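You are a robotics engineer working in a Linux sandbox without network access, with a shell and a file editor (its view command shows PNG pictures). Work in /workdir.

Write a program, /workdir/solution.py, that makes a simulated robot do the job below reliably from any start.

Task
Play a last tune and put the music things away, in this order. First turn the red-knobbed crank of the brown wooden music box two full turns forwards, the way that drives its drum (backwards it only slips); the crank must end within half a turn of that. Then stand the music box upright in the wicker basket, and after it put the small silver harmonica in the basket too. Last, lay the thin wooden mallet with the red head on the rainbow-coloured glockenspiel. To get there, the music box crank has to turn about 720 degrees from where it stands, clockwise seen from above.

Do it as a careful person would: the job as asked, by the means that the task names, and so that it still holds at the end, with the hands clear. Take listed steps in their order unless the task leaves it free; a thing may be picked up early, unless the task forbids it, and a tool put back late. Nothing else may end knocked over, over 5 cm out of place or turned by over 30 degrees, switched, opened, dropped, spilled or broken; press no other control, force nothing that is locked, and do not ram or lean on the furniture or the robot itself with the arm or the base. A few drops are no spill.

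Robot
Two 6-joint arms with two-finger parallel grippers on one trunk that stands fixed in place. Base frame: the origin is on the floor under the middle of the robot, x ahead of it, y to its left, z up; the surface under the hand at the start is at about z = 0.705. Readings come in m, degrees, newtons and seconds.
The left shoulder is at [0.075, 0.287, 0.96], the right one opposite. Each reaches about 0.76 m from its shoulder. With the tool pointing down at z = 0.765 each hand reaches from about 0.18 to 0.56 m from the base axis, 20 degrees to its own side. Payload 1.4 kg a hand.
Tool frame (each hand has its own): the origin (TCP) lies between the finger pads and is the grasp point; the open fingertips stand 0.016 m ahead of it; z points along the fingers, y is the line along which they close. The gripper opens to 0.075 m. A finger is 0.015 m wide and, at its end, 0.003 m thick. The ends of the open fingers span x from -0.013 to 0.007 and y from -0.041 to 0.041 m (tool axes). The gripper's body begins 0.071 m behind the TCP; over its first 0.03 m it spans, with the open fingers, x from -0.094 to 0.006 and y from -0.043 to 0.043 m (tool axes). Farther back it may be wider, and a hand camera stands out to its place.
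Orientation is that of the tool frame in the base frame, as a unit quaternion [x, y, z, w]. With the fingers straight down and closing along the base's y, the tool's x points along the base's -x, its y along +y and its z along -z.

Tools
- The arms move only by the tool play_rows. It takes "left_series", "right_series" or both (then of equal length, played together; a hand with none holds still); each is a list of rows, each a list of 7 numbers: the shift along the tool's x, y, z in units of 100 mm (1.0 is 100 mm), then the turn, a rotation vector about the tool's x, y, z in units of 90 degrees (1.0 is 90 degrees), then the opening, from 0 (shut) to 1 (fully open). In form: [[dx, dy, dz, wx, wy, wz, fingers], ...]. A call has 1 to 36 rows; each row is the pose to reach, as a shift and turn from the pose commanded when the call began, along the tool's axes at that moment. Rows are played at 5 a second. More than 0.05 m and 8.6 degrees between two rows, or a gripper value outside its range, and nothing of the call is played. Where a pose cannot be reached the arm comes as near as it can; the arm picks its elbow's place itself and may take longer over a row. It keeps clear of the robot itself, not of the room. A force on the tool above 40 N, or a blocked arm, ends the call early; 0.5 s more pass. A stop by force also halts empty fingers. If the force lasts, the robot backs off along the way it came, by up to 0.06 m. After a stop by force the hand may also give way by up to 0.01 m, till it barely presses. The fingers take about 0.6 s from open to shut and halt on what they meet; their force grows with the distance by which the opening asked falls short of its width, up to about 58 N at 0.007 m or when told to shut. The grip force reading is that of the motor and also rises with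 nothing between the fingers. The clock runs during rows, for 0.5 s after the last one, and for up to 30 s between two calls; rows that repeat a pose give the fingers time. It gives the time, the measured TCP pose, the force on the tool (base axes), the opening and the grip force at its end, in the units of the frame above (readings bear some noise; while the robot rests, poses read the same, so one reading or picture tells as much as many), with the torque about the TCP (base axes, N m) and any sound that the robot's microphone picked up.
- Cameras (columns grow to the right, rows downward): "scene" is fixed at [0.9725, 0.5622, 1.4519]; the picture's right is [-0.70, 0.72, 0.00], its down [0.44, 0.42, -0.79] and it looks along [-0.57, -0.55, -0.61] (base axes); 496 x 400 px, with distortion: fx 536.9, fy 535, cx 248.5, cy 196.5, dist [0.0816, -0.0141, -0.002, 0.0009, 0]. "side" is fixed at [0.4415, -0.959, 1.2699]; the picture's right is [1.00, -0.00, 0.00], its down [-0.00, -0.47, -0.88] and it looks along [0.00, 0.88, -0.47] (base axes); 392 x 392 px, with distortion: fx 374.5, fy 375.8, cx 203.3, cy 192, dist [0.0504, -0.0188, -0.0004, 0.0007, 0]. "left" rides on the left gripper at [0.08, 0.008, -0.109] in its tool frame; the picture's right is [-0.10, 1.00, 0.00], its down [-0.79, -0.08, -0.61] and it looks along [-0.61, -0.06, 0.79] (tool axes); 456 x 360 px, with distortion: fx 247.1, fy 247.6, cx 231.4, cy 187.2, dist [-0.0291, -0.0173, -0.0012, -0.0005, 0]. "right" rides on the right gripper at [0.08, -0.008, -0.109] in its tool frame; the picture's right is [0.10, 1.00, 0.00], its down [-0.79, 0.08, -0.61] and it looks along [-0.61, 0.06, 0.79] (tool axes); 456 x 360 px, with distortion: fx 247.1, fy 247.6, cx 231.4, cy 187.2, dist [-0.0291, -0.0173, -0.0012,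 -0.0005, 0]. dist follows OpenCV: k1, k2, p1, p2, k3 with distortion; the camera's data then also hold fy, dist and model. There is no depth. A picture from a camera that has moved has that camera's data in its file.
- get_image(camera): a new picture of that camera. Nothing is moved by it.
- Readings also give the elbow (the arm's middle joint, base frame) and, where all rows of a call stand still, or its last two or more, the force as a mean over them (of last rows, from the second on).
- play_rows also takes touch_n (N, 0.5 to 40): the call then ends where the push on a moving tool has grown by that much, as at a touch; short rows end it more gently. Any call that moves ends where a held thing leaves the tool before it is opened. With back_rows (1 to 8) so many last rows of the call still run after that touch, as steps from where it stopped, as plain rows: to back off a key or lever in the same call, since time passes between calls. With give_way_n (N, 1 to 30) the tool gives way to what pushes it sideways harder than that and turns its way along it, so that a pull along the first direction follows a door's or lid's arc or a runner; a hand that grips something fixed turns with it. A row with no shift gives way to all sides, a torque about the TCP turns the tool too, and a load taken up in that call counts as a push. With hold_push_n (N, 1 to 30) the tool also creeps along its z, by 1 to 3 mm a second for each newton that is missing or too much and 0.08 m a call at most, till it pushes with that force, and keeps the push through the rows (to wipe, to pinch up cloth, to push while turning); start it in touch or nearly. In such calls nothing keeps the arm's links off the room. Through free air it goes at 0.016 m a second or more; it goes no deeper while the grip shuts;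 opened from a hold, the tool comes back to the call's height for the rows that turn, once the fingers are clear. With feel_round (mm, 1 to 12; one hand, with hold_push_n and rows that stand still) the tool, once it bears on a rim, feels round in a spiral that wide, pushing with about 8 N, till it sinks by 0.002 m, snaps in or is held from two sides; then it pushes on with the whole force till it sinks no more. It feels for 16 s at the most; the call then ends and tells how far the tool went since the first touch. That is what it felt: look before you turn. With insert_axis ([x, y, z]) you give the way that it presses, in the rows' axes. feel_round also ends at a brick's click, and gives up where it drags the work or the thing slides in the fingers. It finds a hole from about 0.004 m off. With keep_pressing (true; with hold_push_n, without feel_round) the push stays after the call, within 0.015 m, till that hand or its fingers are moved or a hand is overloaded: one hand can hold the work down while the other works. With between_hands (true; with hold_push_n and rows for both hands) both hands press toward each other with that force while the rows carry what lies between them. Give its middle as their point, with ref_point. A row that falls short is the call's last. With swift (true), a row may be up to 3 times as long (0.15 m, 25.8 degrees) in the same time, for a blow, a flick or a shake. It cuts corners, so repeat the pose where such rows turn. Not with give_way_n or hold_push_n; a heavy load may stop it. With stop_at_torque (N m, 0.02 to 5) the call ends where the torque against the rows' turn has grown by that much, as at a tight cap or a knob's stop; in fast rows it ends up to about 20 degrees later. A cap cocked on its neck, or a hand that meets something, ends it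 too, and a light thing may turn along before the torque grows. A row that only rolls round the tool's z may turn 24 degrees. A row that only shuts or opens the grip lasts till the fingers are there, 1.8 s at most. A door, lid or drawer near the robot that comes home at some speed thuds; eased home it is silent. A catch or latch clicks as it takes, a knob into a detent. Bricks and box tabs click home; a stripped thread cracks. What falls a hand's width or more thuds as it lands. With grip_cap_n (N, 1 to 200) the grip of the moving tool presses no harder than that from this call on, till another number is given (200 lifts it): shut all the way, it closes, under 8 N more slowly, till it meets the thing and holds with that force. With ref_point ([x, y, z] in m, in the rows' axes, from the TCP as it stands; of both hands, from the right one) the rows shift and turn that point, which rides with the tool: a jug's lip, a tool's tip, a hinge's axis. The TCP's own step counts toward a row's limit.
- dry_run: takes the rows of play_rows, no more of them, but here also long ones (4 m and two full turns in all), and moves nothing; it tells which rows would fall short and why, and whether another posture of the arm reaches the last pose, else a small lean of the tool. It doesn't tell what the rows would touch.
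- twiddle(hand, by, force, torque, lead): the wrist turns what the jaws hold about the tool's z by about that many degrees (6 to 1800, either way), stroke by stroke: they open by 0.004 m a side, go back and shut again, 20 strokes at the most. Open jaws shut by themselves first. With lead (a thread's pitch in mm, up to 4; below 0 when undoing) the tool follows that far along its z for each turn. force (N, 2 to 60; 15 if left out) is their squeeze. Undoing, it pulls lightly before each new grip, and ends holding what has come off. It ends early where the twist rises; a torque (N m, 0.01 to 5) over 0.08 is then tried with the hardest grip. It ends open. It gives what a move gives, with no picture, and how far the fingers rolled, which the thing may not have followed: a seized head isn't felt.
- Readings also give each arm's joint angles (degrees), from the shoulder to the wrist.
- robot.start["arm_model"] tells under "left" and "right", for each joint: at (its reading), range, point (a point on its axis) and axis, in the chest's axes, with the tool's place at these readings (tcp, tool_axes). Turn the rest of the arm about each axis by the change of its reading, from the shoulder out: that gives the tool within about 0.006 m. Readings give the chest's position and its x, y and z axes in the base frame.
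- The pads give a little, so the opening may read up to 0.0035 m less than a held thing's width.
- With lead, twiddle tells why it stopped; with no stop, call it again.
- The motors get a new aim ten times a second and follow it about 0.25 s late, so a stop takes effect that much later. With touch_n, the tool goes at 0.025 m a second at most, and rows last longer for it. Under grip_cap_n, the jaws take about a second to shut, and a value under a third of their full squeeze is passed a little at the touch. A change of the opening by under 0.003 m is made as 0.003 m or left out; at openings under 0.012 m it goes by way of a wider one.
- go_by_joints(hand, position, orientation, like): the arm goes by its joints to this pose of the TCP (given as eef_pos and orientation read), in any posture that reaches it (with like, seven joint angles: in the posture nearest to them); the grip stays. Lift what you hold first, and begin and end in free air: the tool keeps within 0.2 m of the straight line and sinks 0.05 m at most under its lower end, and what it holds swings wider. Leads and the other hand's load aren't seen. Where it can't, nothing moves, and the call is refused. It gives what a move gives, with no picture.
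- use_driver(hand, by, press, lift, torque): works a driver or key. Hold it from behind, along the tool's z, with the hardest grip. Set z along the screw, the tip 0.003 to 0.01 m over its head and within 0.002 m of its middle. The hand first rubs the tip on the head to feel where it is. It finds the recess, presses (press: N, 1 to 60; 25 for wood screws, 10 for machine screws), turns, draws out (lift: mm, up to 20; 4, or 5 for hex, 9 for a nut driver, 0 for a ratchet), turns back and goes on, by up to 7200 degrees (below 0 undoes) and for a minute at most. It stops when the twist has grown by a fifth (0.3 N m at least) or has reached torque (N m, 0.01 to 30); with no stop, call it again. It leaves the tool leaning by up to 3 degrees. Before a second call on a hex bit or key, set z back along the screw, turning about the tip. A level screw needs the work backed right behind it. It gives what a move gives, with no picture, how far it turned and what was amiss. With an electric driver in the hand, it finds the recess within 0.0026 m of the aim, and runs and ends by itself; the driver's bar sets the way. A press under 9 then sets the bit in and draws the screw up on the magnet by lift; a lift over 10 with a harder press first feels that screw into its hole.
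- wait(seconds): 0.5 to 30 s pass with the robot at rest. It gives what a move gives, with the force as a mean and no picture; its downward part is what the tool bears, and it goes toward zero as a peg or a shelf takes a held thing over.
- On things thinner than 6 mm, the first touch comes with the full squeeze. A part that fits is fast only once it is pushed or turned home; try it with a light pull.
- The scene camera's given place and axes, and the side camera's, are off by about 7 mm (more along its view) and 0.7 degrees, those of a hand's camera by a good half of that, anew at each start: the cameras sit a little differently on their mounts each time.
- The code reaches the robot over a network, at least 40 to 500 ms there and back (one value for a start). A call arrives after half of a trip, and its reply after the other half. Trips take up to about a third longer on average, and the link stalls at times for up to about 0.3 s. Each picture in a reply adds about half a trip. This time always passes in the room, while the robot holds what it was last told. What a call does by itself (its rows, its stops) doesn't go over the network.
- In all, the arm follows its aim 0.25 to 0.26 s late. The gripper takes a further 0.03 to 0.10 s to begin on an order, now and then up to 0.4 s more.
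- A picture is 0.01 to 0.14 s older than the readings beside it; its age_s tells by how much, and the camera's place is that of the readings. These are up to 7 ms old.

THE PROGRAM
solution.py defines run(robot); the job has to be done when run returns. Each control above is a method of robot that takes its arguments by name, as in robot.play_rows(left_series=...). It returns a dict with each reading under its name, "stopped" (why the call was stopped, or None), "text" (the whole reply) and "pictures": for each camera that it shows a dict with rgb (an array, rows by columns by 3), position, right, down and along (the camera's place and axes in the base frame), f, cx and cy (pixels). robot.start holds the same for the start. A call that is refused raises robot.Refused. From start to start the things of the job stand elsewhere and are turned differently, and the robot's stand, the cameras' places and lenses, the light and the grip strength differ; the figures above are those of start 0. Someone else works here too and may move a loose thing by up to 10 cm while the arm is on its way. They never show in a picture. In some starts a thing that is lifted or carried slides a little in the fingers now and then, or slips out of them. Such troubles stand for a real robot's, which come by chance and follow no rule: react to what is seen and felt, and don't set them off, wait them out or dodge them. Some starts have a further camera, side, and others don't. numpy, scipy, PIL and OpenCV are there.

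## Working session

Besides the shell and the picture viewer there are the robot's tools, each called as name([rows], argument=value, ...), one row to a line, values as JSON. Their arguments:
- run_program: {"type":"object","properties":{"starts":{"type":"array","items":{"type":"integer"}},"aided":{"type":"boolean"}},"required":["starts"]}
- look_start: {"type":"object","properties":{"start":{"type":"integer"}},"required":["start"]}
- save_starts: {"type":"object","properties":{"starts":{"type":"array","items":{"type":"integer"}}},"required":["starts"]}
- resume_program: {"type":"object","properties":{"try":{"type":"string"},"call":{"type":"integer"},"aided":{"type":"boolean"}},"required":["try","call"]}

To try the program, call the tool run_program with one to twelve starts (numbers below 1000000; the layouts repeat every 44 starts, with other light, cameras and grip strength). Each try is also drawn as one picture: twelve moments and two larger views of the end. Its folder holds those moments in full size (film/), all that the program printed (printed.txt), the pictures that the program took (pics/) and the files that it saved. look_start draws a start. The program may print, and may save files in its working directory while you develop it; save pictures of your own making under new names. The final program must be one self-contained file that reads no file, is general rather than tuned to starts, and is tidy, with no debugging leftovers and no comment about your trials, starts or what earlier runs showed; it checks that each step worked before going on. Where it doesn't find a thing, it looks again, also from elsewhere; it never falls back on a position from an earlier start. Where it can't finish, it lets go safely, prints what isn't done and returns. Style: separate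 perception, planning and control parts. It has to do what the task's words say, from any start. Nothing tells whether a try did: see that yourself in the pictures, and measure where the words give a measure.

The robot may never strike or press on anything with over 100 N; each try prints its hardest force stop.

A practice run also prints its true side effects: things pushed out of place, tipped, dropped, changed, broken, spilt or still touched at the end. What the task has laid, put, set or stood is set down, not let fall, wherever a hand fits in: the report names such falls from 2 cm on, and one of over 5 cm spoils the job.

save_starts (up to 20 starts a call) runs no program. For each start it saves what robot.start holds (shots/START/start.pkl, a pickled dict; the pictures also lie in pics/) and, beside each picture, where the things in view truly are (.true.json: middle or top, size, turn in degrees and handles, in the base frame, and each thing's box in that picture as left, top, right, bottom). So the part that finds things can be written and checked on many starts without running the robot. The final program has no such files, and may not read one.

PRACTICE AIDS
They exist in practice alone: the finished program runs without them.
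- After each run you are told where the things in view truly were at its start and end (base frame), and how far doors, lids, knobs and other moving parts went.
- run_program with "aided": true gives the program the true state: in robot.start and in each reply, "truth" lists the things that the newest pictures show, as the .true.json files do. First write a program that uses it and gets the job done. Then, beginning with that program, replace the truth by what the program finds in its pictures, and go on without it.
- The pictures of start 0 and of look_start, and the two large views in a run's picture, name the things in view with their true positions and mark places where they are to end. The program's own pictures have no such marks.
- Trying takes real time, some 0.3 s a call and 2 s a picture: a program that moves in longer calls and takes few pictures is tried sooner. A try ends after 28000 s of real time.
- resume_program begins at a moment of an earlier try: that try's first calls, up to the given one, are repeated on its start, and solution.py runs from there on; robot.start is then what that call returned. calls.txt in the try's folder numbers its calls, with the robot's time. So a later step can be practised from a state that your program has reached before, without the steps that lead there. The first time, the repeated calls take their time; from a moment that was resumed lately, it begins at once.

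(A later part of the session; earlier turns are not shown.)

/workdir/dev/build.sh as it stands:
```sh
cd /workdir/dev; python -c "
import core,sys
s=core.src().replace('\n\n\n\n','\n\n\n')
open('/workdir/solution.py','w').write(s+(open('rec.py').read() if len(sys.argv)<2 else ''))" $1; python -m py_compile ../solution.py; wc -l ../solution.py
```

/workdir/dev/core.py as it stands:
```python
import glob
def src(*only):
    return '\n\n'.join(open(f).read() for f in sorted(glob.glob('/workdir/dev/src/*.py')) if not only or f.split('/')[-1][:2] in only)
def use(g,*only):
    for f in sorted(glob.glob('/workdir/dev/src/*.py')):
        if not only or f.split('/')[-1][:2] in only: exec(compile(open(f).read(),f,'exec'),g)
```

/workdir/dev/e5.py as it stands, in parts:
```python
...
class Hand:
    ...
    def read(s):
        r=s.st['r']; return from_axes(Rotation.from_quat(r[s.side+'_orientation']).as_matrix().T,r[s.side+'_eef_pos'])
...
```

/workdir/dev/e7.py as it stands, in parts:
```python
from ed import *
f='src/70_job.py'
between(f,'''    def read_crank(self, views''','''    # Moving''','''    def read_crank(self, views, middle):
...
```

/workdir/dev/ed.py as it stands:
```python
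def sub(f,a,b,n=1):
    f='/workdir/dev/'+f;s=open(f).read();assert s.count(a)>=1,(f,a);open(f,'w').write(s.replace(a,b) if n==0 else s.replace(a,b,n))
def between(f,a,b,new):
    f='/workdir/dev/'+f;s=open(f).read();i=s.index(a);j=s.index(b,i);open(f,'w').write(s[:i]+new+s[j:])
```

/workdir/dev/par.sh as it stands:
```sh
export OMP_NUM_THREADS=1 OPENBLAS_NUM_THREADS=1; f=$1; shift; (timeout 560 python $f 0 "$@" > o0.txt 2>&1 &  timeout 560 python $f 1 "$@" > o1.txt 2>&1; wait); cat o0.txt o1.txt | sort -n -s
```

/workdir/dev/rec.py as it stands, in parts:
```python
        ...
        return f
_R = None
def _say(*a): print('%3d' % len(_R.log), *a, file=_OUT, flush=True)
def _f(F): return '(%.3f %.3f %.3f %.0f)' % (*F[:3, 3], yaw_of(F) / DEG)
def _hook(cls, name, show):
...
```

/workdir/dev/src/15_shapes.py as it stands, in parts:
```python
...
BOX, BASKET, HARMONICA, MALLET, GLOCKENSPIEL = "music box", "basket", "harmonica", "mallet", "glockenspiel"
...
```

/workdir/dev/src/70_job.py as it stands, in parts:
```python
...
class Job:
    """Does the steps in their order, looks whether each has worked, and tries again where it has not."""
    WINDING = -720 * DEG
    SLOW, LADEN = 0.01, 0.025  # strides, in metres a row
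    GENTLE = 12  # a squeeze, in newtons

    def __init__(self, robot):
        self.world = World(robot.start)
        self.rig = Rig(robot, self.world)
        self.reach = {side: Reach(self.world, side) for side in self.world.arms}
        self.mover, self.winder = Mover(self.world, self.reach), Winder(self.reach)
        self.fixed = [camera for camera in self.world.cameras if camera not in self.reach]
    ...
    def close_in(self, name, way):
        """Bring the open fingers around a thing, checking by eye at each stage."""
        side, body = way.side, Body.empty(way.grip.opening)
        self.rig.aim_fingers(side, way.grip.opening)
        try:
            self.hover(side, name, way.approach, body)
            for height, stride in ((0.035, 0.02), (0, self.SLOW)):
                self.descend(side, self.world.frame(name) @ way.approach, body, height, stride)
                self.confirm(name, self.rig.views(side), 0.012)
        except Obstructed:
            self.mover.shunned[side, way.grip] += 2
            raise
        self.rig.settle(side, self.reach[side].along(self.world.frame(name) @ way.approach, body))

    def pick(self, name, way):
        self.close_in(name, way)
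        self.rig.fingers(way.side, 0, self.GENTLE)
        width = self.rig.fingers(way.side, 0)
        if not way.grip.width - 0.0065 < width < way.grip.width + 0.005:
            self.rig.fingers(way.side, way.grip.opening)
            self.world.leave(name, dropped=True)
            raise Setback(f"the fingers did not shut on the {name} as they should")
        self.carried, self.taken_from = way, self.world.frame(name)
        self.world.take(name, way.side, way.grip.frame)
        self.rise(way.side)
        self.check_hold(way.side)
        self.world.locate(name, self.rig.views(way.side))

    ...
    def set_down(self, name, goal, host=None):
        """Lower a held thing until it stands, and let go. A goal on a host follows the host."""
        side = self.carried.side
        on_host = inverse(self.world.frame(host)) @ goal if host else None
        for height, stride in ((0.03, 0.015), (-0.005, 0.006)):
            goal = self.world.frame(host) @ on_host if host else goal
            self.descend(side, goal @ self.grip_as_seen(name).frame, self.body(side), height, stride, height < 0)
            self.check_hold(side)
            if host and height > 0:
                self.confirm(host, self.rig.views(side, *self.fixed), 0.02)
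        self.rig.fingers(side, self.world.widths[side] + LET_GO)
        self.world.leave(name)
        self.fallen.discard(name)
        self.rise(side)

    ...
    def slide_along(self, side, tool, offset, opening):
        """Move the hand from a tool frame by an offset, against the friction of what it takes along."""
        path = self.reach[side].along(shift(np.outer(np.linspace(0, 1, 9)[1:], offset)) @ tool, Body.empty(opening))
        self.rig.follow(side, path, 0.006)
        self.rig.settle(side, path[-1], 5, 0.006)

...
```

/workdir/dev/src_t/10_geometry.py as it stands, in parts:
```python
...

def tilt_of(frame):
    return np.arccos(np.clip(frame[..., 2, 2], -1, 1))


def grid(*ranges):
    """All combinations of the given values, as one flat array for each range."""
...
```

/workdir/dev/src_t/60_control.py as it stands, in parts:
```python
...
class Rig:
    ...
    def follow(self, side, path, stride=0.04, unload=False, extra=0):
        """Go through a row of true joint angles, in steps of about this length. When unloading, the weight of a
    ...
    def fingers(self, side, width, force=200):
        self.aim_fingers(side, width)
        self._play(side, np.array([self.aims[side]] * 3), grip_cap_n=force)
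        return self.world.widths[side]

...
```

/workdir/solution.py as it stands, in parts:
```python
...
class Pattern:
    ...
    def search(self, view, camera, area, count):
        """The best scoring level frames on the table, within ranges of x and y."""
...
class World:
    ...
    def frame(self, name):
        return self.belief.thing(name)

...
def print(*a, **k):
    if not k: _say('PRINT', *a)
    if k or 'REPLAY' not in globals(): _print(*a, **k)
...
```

```bash
cd /workdir/dev; python - <<'E'
from ed import *
sub('src/70_job.py','''        self.rig.fingers(way.side, 0, self.GENTLE)
        width''','''        if name == BOX:  # it is heavy, so the jaws first draw it into line gently
            self.rig.fingers(way.side, 0, self.GENTLE)
        width''')
sub('src/70_job.py','SLOW, LADEN = 0.01, 0.025  #','CREEP, SLOW, LADEN = 0.006, 0.01, 0.025  #')
sub('src/70_job.py','((0.035, 0.02), (0, self.SLOW))','((0.035, 0.02), (0, self.CREEP))')
sub('src/70_job.py','(-0.005, 0.006))','(-0.005, self.CREEP))')
sub('src/70_job.py','self.rig.follow(side, path, 0.006)','self.rig.follow(side, path, self.CREEP)')
E
bash par.sh fake.py 0 5; bash build.sh
```

```text
0 r-126 r-293 r-484 r-657 r-720 bask l45:0.0 musi l0:1.9 harm l2:5.4 mall r1:0.0 calls 97 rows 976 24s
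5 r-60 r-228 r-419 r-586 r-720 bask l62:0.0 musi l1:2.3 harm l4:1.3 bask l62:0.1 mall r0:0.0 calls 110 rows 1072 17s
2132 ../solution.py
```

run_program(starts=[2235,2239,2240,2241,2242,2243])

```text
start 2235: the program ran to its end; ended at 236 s after 127 calls; force stops 0; side effects: none; picture: runs/032_start2235/film.png
truly, at the start (base frame, m): music box crank middle [0.303, -0.014, 0.812], turned to -0.0 degrees (shut 0.0, open 360.0); music box middle [0.359, -0.035, 0.744], turned 148.0 degrees; basket top [0.639, 0.305, 0.713], turned 126.0 degrees; harmonica middle [0.305, 0.202, 0.715], turned 72.0 degrees; wicker basket middle [0.639, 0.305, 0.77], turned 126.0 degrees; glockenspiel mallet middle [0.367, -0.283, 0.713], turned 117.0 degrees; toy glockenspiel middle [0.524, -0.254, 0.718], turned 94.0 degrees; music box drum middle [0.359, -0.048, 0.769], turned to 0.0 degrees (shut 0.0, open 360.0)
truly, at the end (base frame, m): music box crank middle [0.561, 0.4, 0.82], turned to 711.3 degrees (shut 0.0, open 360.0); music box middle [0.609, 0.364, 0.752], turned 128.0 degrees; basket top [0.639, 0.305, 0.713], turned 126.0 degrees; harmonica middle [0.658, 0.228, 0.723], turned 142.0 degrees; wicker basket middle [0.639, 0.305, 0.77], turned 126.0 degrees; glockenspiel mallet middle [0.526, -0.276, 0.738], turned 91.0 degrees; toy glockenspiel middle [0.524, -0.254, 0.718], turned 94.0 degrees
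truly, parts that move: music box crank turns from 0 (shut) to 360 (open) degrees: -0 at the start, -0 to 711.3 on the way, 711.3 at the end; music box drum turns from 0 (shut) to 360 (open) degrees: 0 at the start, 0 to 39.5 on the way, 39.5 at the end; left birch drawer slides from 0 (shut) to 304 (open) mm: 0 at the start, 0 to 0 on the way, 0 at the end; middle birch drawer slides from 0 (shut) to 304 (open) mm: 0 at the start, 0 to 0 on the way, 0 at the end; shape sorter lid turns from 0 (shut) to 115 (open) degrees: -0 at the start, -0 to -0 on the way, -0 at the end

start 2239: the program ran to its end; ended at 229 s after 135 calls; force stops 0; side effects: none; picture: runs/032_start2239/film.png
truly, at the start (base frame, m): music box crank middle [0.508, 0.219, 0.812], turned to -0.0 degrees (shut 0.0, open 360.0); music box middle [0.455, 0.193, 0.744], turned 15.0 degrees; basket top [0.5, 0.415, 0.713], turned 0.0 degrees; harmonica middle [0.285, 0.227, 0.715], turned 39.0 degrees; wicker basket middle [0.5, 0.415, 0.77], turned 0.0 degrees; glockenspiel mallet middle [0.29, -0.208, 0.713], turned 118.0 degrees; toy glockenspiel middle [0.45, -0.071, 0.718], turned 82.0 degrees; green hexagon block middle [0.608, -0.184, 0.724], turned -39.0 degrees; music box drum middle [0.445, 0.202, 0.769], turned to 0.0 degrees (shut 0.0, open 360.0); yellow triangle block middle [0.635, -0.128, 0.724], turned -56.0 degrees; blue cylinder block middle [0.608, -0.078, 0.724], turned -73.0 degrees; red cube block middle [0.63, -0.025, 0.721], turned -90.0 degrees; shape sorter lid middle [0.763, -0.1, 0.794], turned to -0.0 degrees (shut 0.0, open 115.0); blue stacking ring middle [0.585, 0.045, 0.714], turned -90.0 degrees; shape sorter box middle [0.765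, -0.1, 0.747], turned -90.0 degrees
truly, at the end (base frame, m): music box crank middle [0.407, 0.473, 0.82], turned to 715.5 degrees (shut 0.0, open 360.0); music box middle [0.421, 0.414, 0.752], turned 90.0 degrees; basket top [0.5, 0.415, 0.713], turned 0.0 degrees; harmonica middle [0.556, 0.431, 0.723], turned -30.0 degrees; wicker basket middle [0.5, 0.415, 0.77], turned 0.0 degrees; glockenspiel mallet middle [0.451, -0.052, 0.738], turned -98.0 degrees; toy glockenspiel middle [0.45, -0.071, 0.718], turned 82.0 degrees; music box drum middle [0.41, 0.407, 0.777], turned to 39.9 degrees (shut 0.0, open 360.0)
truly, parts that move: music box crank turns from 0 (shut) to 360 (open) degrees: -0 at the start, -0 to 716.8 on the way, 715.5 at the end; music box drum turns from 0 (shut) to 360 (open) degrees: 0 at the start, 0 to 39.9 on the way, 39.9 at the end; shape sorter lid turns from 0 (shut) to 115 (open) degrees: -0 at the start, -0 to -0 on the way, -0 at the end; left birch drawer slides from 0 (shut) to 304 (open) mm: 0 at the start, 0 to 0 on the way, 0 at the end; top grey drawer slides from 0 (shut) to 296 (open) mm: 0 at the start, 0 to 0 on the way, 0 at the end; middle birch drawer slides from 0 (shut) to 304 (open) mm: 0 at the start, 0 to 0 on the way, 0 at the end

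start 2240: the program ran to its end; ended at 555 s after 265 calls; force stops 0; side effects: none; picture: runs/032_start2240/film.png
truly, at the start (base frame, m): music box crank middle [0.599, -0.062, 0.812], turned to -0.0 degrees (shut 0.0, open 360.0); music box middle [0.61, -0.12, 0.744], turned 90.0 degrees; basket top [0.796, 0.203, 0.713], turned -176.0 degrees; harmonica middle [0.513, 0.059, 0.715], turned 140.0 degrees; wicker basket middle [0.796, 0.203, 0.77], turned -176.0 degrees; glockenspiel mallet middle [0.408, -0.275, 0.713], turned -167.0 degrees; toy glockenspiel middle [0.63, -0.34, 0.718], turned -90.0 degrees; music box drum middle [0.599, -0.127, 0.769], turned to 0.0 degrees (shut 0.0, open 360.0)
truly, at the end (base frame, m): music box crank middle [0.877, 0.236, 0.82], turned to 720.5 degrees (shut 0.0, open 360.0); music box middle [0.82, 0.221, 0.752], turned 4.0 degrees; basket top [0.795, 0.203, 0.713], turned -176.0 degrees; harmonica middle [0.711, 0.17, 0.723], turned 97.0 degrees; wicker basket middle [0.795, 0.203, 0.77], turned -176.0 degrees; glockenspiel mallet middle [0.628, -0.322, 0.738], turned -91.0 degrees; toy glockenspiel middle [0.629, -0.34, 0.718], turned -90.0 degrees
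truly, parts that move: music box crank turns from 0 (shut) to 360 (open) degrees: -0 at the start, -0 to 720.9 on the way, 720.5 at the end; music box drum turns from 0 (shut) to 360 (open) degrees: 0 at the start, 0 to 40.1 on the way, 40.1 at the end; left birch drawer slides from 0 (shut) to 304 (open) mm: 0 at the start, 0 to 0 on the way, 0 at the end; shape sorter lid turns from 0 (shut) to 115 (open) degrees: -0 at the start, -0 to -0 on the way, -0 at the end; top grey drawer slides from 0 (shut) to 296 (open) mm: 0 at the start, 0 to 0 on the way, 0 at the end; middle birch drawer slides from 0 (shut) to 304 (open) mm: 0 at the start, 0 to 0 on the way, 0 at the end

start 2241: the program ran to its end; ended at 330 s after 146 calls; force stops 0; side effects: none; picture: runs/032_start2241/film.png
truly, at the start (base frame, m): music box crank middle [0.493, -0.306, 0.812], turned to -0.0 degrees (shut 0.0, open 360.0); music box middle [0.478, -0.248, 0.744], turned -86.0 degrees; basket top [0.616, 0.067, 0.713], turned 173.0 degrees; harmonica middle [0.344, 0.157, 0.715], turned -8.0 degrees; wicker basket middle [0.616, 0.067, 0.77], turned 173.0 degrees; glockenspiel mallet middle [0.328, -0.417, 0.713], turned 50.0 degrees; toy glockenspiel middle [0.518, -0.477, 0.718], turned -105.0 degrees; music box drum middle [0.488, -0.24, 0.769], turned to 0.0 degrees (shut 0.0, open 360.0)
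truly, at the end (base frame, m): music box crank middle [0.488, 0.04, 0.82], turned to 718.0 degrees (shut 0.0, open 360.0); music box middle [0.547, 0.045, 0.752], turned 173.0 degrees; basket top [0.616, 0.067, 0.713], turned 173.0 degrees; harmonica middle [0.661, 0.098, 0.723], turned -23.0 degrees; wicker basket middle [0.616, 0.067, 0.77], turned 173.0 degrees; glockenspiel mallet middle [0.514, -0.494, 0.738], turned 74.0 degrees; toy glockenspiel middle [0.518, -0.477, 0.718], turned -105.0 degrees
truly, parts that move: music box crank turns from 0 (shut) to 360 (open) degrees: -0 at the start, -0 to 723.9 on the way, 718 at the end; music box drum turns from 0 (shut) to 360 (open) degrees: 0 at the start, 0 to 40.3 on the way, 40.3 at the end; middle birch drawer slides from 0 (shut) to 304 (open) mm: 0 at the start, 0 to 0 on the way, 0 at the end; shape sorter lid turns from 0 (shut) to 115 (open) degrees: -0 at the start, -0 to -0 on the way, -0 at the end; left birch drawer slides from 0 (shut) to 304 (open) mm: 0 at the start, 0 to 0 on the way, 0 at the end; top grey drawer slides from 0 (shut) to 296 (open) mm: 0 at the start, 0 to 0 on the way, 0 at the end

start 2242: the program ran to its end; ended at 287 s after 127 calls; force stops 0; side effects: none; picture: runs/032_start2242/film.png
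truly, at the start (base frame, m): music box crank middle [0.482, 0.005, 0.812], turned to -0.0 degrees (shut 0.0, open 360.0); music box middle [0.43, 0.033, 0.744], turned -39.0 degrees; basket top [0.666, 0.332, 0.713], turned 11.0 degrees; harmonica middle [0.289, 0.208, 0.715], turned -79.0 degrees; wicker basket middle [0.666, 0.332, 0.77], turned 11.0 degrees; glockenspiel mallet middle [0.383, -0.176, 0.713], turned 73.0 degrees; toy glockenspiel middle [0.524, -0.182, 0.718], turned -80.0 degrees; music box drum middle [0.431, 0.046, 0.769], turned to 0.0 degrees (shut 0.0, open 360.0)
truly, at the end (base frame, m): music box crank middle [0.592, 0.259, 0.82], turned to 721.9 degrees (shut 0.0, open 360.0); music box middle [0.571, 0.314, 0.752], turned -79.0 degrees; basket top [0.666, 0.332, 0.713], turned 11.0 degrees; harmonica middle [0.674, 0.353, 0.723], turned -20.0 degrees; wicker basket middle [0.666, 0.332, 0.77], turned 11.0 degrees; glockenspiel mallet middle [0.519, -0.163, 0.738], turned -82.0 degrees; toy glockenspiel middle [0.524, -0.182, 0.718], turned -80.0 degrees
truly, parts that move: music box crank turns from 0 (shut) to 360 (open) degrees: -0 at the start, -0 to 723.2 on the way, 721.9 at the end; music box drum turns from 0 (shut) to 360 (open) degrees: 0 at the start, 0 to 40.3 on the way, 40.3 at the end; left birch drawer slides from 0 (shut) to 304 (open) mm: 0 at the start, 0 to 0 on the way, 0 at the end; shape sorter lid turns from 0 (shut) to 115 (open) degrees: -0 at the start, -0 to -0 on the way, -0 at the end; middle birch drawer slides from 0 (shut) to 304 (open) mm: 0 at the start, 0 to 0 on the way, 0 at the end

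start 2243: the program ran to its end; ended at 528 s after 238 calls; force stops 0; side effects: none; picture: runs/032_start2243/film.png
truly, at the start (base frame, m): music box crank middle [0.578, -0.012, 0.812], turned to -0.0 degrees (shut 0.0, open 360.0); music box middle [0.589, -0.07, 0.744], turned 90.0 degrees; basket top [0.739, 0.312, 0.713], turned -151.0 degrees; harmonica middle [0.424, 0.121, 0.715], turned 164.0 degrees; wicker basket middle [0.739, 0.312, 0.77], turned -151.0 degrees; glockenspiel mallet middle [0.433, -0.246, 0.713], turned -69.0 degrees; toy glockenspiel middle [0.609, -0.29, 0.718], turned -90.0 degrees; music box drum middle [0.578, -0.077, 0.769], turned to 0.0 degrees (shut 0.0, open 360.0)
truly, at the end (base frame, m): music box crank middle [0.854, 0.355, 0.82], turned to 734.2 degrees (shut 0.0, open 360.0); music box middle [0.807, 0.322, 0.752], turned 31.0 degrees; basket top [0.754, 0.307, 0.713], turned -149.0 degrees; harmonica middle [0.712, 0.242, 0.723], turned 76.0 degrees; wicker basket middle [0.754, 0.307, 0.77], turned -149.0 degrees; glockenspiel mallet middle [0.609, -0.271, 0.738], turned -89.0 degrees; toy glockenspiel middle [0.609, -0.29, 0.718], turned -90.0 degrees
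truly, parts that move: music box crank turns from 0 (shut) to 360 (open) degrees: -0 at the start, -0 to 735.8 on the way, 734.2 at the end; music box drum turns from 0 (shut) to 360 (open) degrees: 0 at the start, 0 to 40.9 on the way, 40.9 at the end; left birch drawer slides from 0 (shut) to 304 (open) mm: 0 at the start, 0 to 0 on the way, 0 at the end; middle birch drawer slides from 0 (shut) to 304 (open) mm: 0 at the start, 0 to 0 on the way, 0 at the end; top grey drawer slides from 0 (shut) to 296 (open) mm: 0 at the start, 0 to 0 on the way, 0 at the end; shape sorter lid turns from 0 (shut) to 115 (open) degrees: -0 at the start, -0 to -0 on the way, -0 at the end
Trying again: the right arm was stopped in row 14 (right hand): the held thing left the tool; the commanded pose is now the measured one.
Trying again: the music box left the fingers.
Trying again: the left arm was stopped in row 5 (left hand): the held thing left the tool; the commanded pose is now the measured one.
Trying again: the harmonica left the fingers.
```

```bash
cd /workdir/dev; bash build.sh final; cp ../solution.py final_v1.py; python - <<'E'
import ast,re,collections,tokenize
s=open('/workdir/solution.py').read();t=ast.parse(s)
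use=collections.Counter();defs=[]
for n in ast.walk(t):
    if isinstance(n,ast.Name): (use.update([n.id]) if isinstance(n.ctx,ast.Load) else defs.append(n.id))
    elif isinstance(n,ast.Attribute): (use.update([n.attr]) if isinstance(n.ctx,ast.Load) else defs.append(n.attr))
    elif isinstance(n,(ast.FunctionDef,ast.ClassDef)): defs.append(n.name)
    elif isinstance(n,ast.alias): defs.append(n.asname or n.name)
print('unused:',sorted({d for d in defs if not use[d]}))
for f in ast.walk(t):
    if isinstance(f,ast.FunctionDef):
        loads={n.id for n in ast.walk(f) if isinstance(n,ast.Name) and isinstance(n.ctx,ast.Load)}
        un=[a.arg for a in f.args.args if a.arg not in loads and a.arg!='self']
        if un: print('unused arg',f.name,un)
print('long',[i for i,l in enumerate(s.split('\n'),1) if len(l)>120])
print('suspect',[(i,l.strip()[:80]) for i,l in enumerate(s.split('\n'),1) if re.search(r'\bopen\(|pickle|truth|debug|TODO|\.json|layout|practice|time\.sleep',l)])
print('comments',[k.string for k in tokenize.generate_tokens(open('/workdir/solution.py').readline) if k.type==tokenize.COMMENT and '====' not in k.string])
E
tail -5 ../solution.py
```

```text
2075 ../solution.py
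unused: ['_', '__init__', 'run', 'tilt_of']
long []
suspect []
comments ['# Geometry. Frames are 4 x 4 matrices; lengths are in metres and angles in radians.', '# All helpers also take stacks of frames.', "# What the things and the hand look like. A thing's frame lies under its middle.", "# Each colour's middle and half range: hue (degrees), saturation, brightness and roughness,", '# the last two against the table top.', '# How the harmonica may also look: after a fall, and next to the basket, whose wicker its cover mirrors.', '# The room that the things and the robot take up', '# Kinematics', '# Perception: colours, outlines and search in one picture', '# Perception: what all pictures and readings tell together', '# Planning: how the hand gets somewhere', '# Planning: where to take hold of things, where to set them down, and how to turn the crank', '# The harmonica can also be pushed sideways, with the front edges of the open fingers.', '# Light things line up with the jaws, so the hand may come at them a little askew, at a cost.', '# By how much the hand may lean away from a grip to reach it: with ease, and at the most.', '# extra costs for grips, and for deliveries, that have not worked', '# Control: moves and pictures', '# Control: the job, step by step', '# strides, in metres a row', '# a squeeze, in newtons', '# whatever it is, the hands still have to let go and leave', '# Looking', '# Moving', '# Taking and setting down', '# it is heavy, so the jaws first draw it into line gently', '# The steps. Each does one piece of work and returns whether its aim is met.']
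        raise Setback("no hand can slide the basket")


def run(robot):
    Job(robot).do()
```

```bash
cd /workdir/dev; python - <<'E'
from ed import *
sub('src/10_geometry.py','''def tilt_of(frame):
    return np.arccos(np.clip(frame[..., 2, 2], -1, 1))


''','')
sub('rec.py','_R = None\n','_R = None\ndef tilt_of(frame): return np.arccos(np.clip(frame[..., 2, 2], -1, 1))\n')
import random
r=random.Random(2026);s=[r.randrange(10000,1000000) for _ in range(24)];print(s,[x%44 for x in s])
E
bash build.sh final; cp ../solution.py final_v1.py; grep -c tilt_of ../solution.py; md5sum ../solution.py
```

```text
[134906, 345003, 536925, 546685, 688636, 911775, 117622, 937066, 244130, 948273, 640226, 661673, 593594, 451046, 831426, 610381, 584421, 893322, 776025, 824295, 815427, 524750, 797507, 820625] [2, 43, 37, 29, 36, 7, 10, 42, 18, 29, 26, 1, 34, 2, 2, 13, 13, 34, 41, 43, 19, 6, 7, 25]
2071 ../solution.py
0
6febd65344f82802b03447eb3dcda8d8  ../solution.py
```

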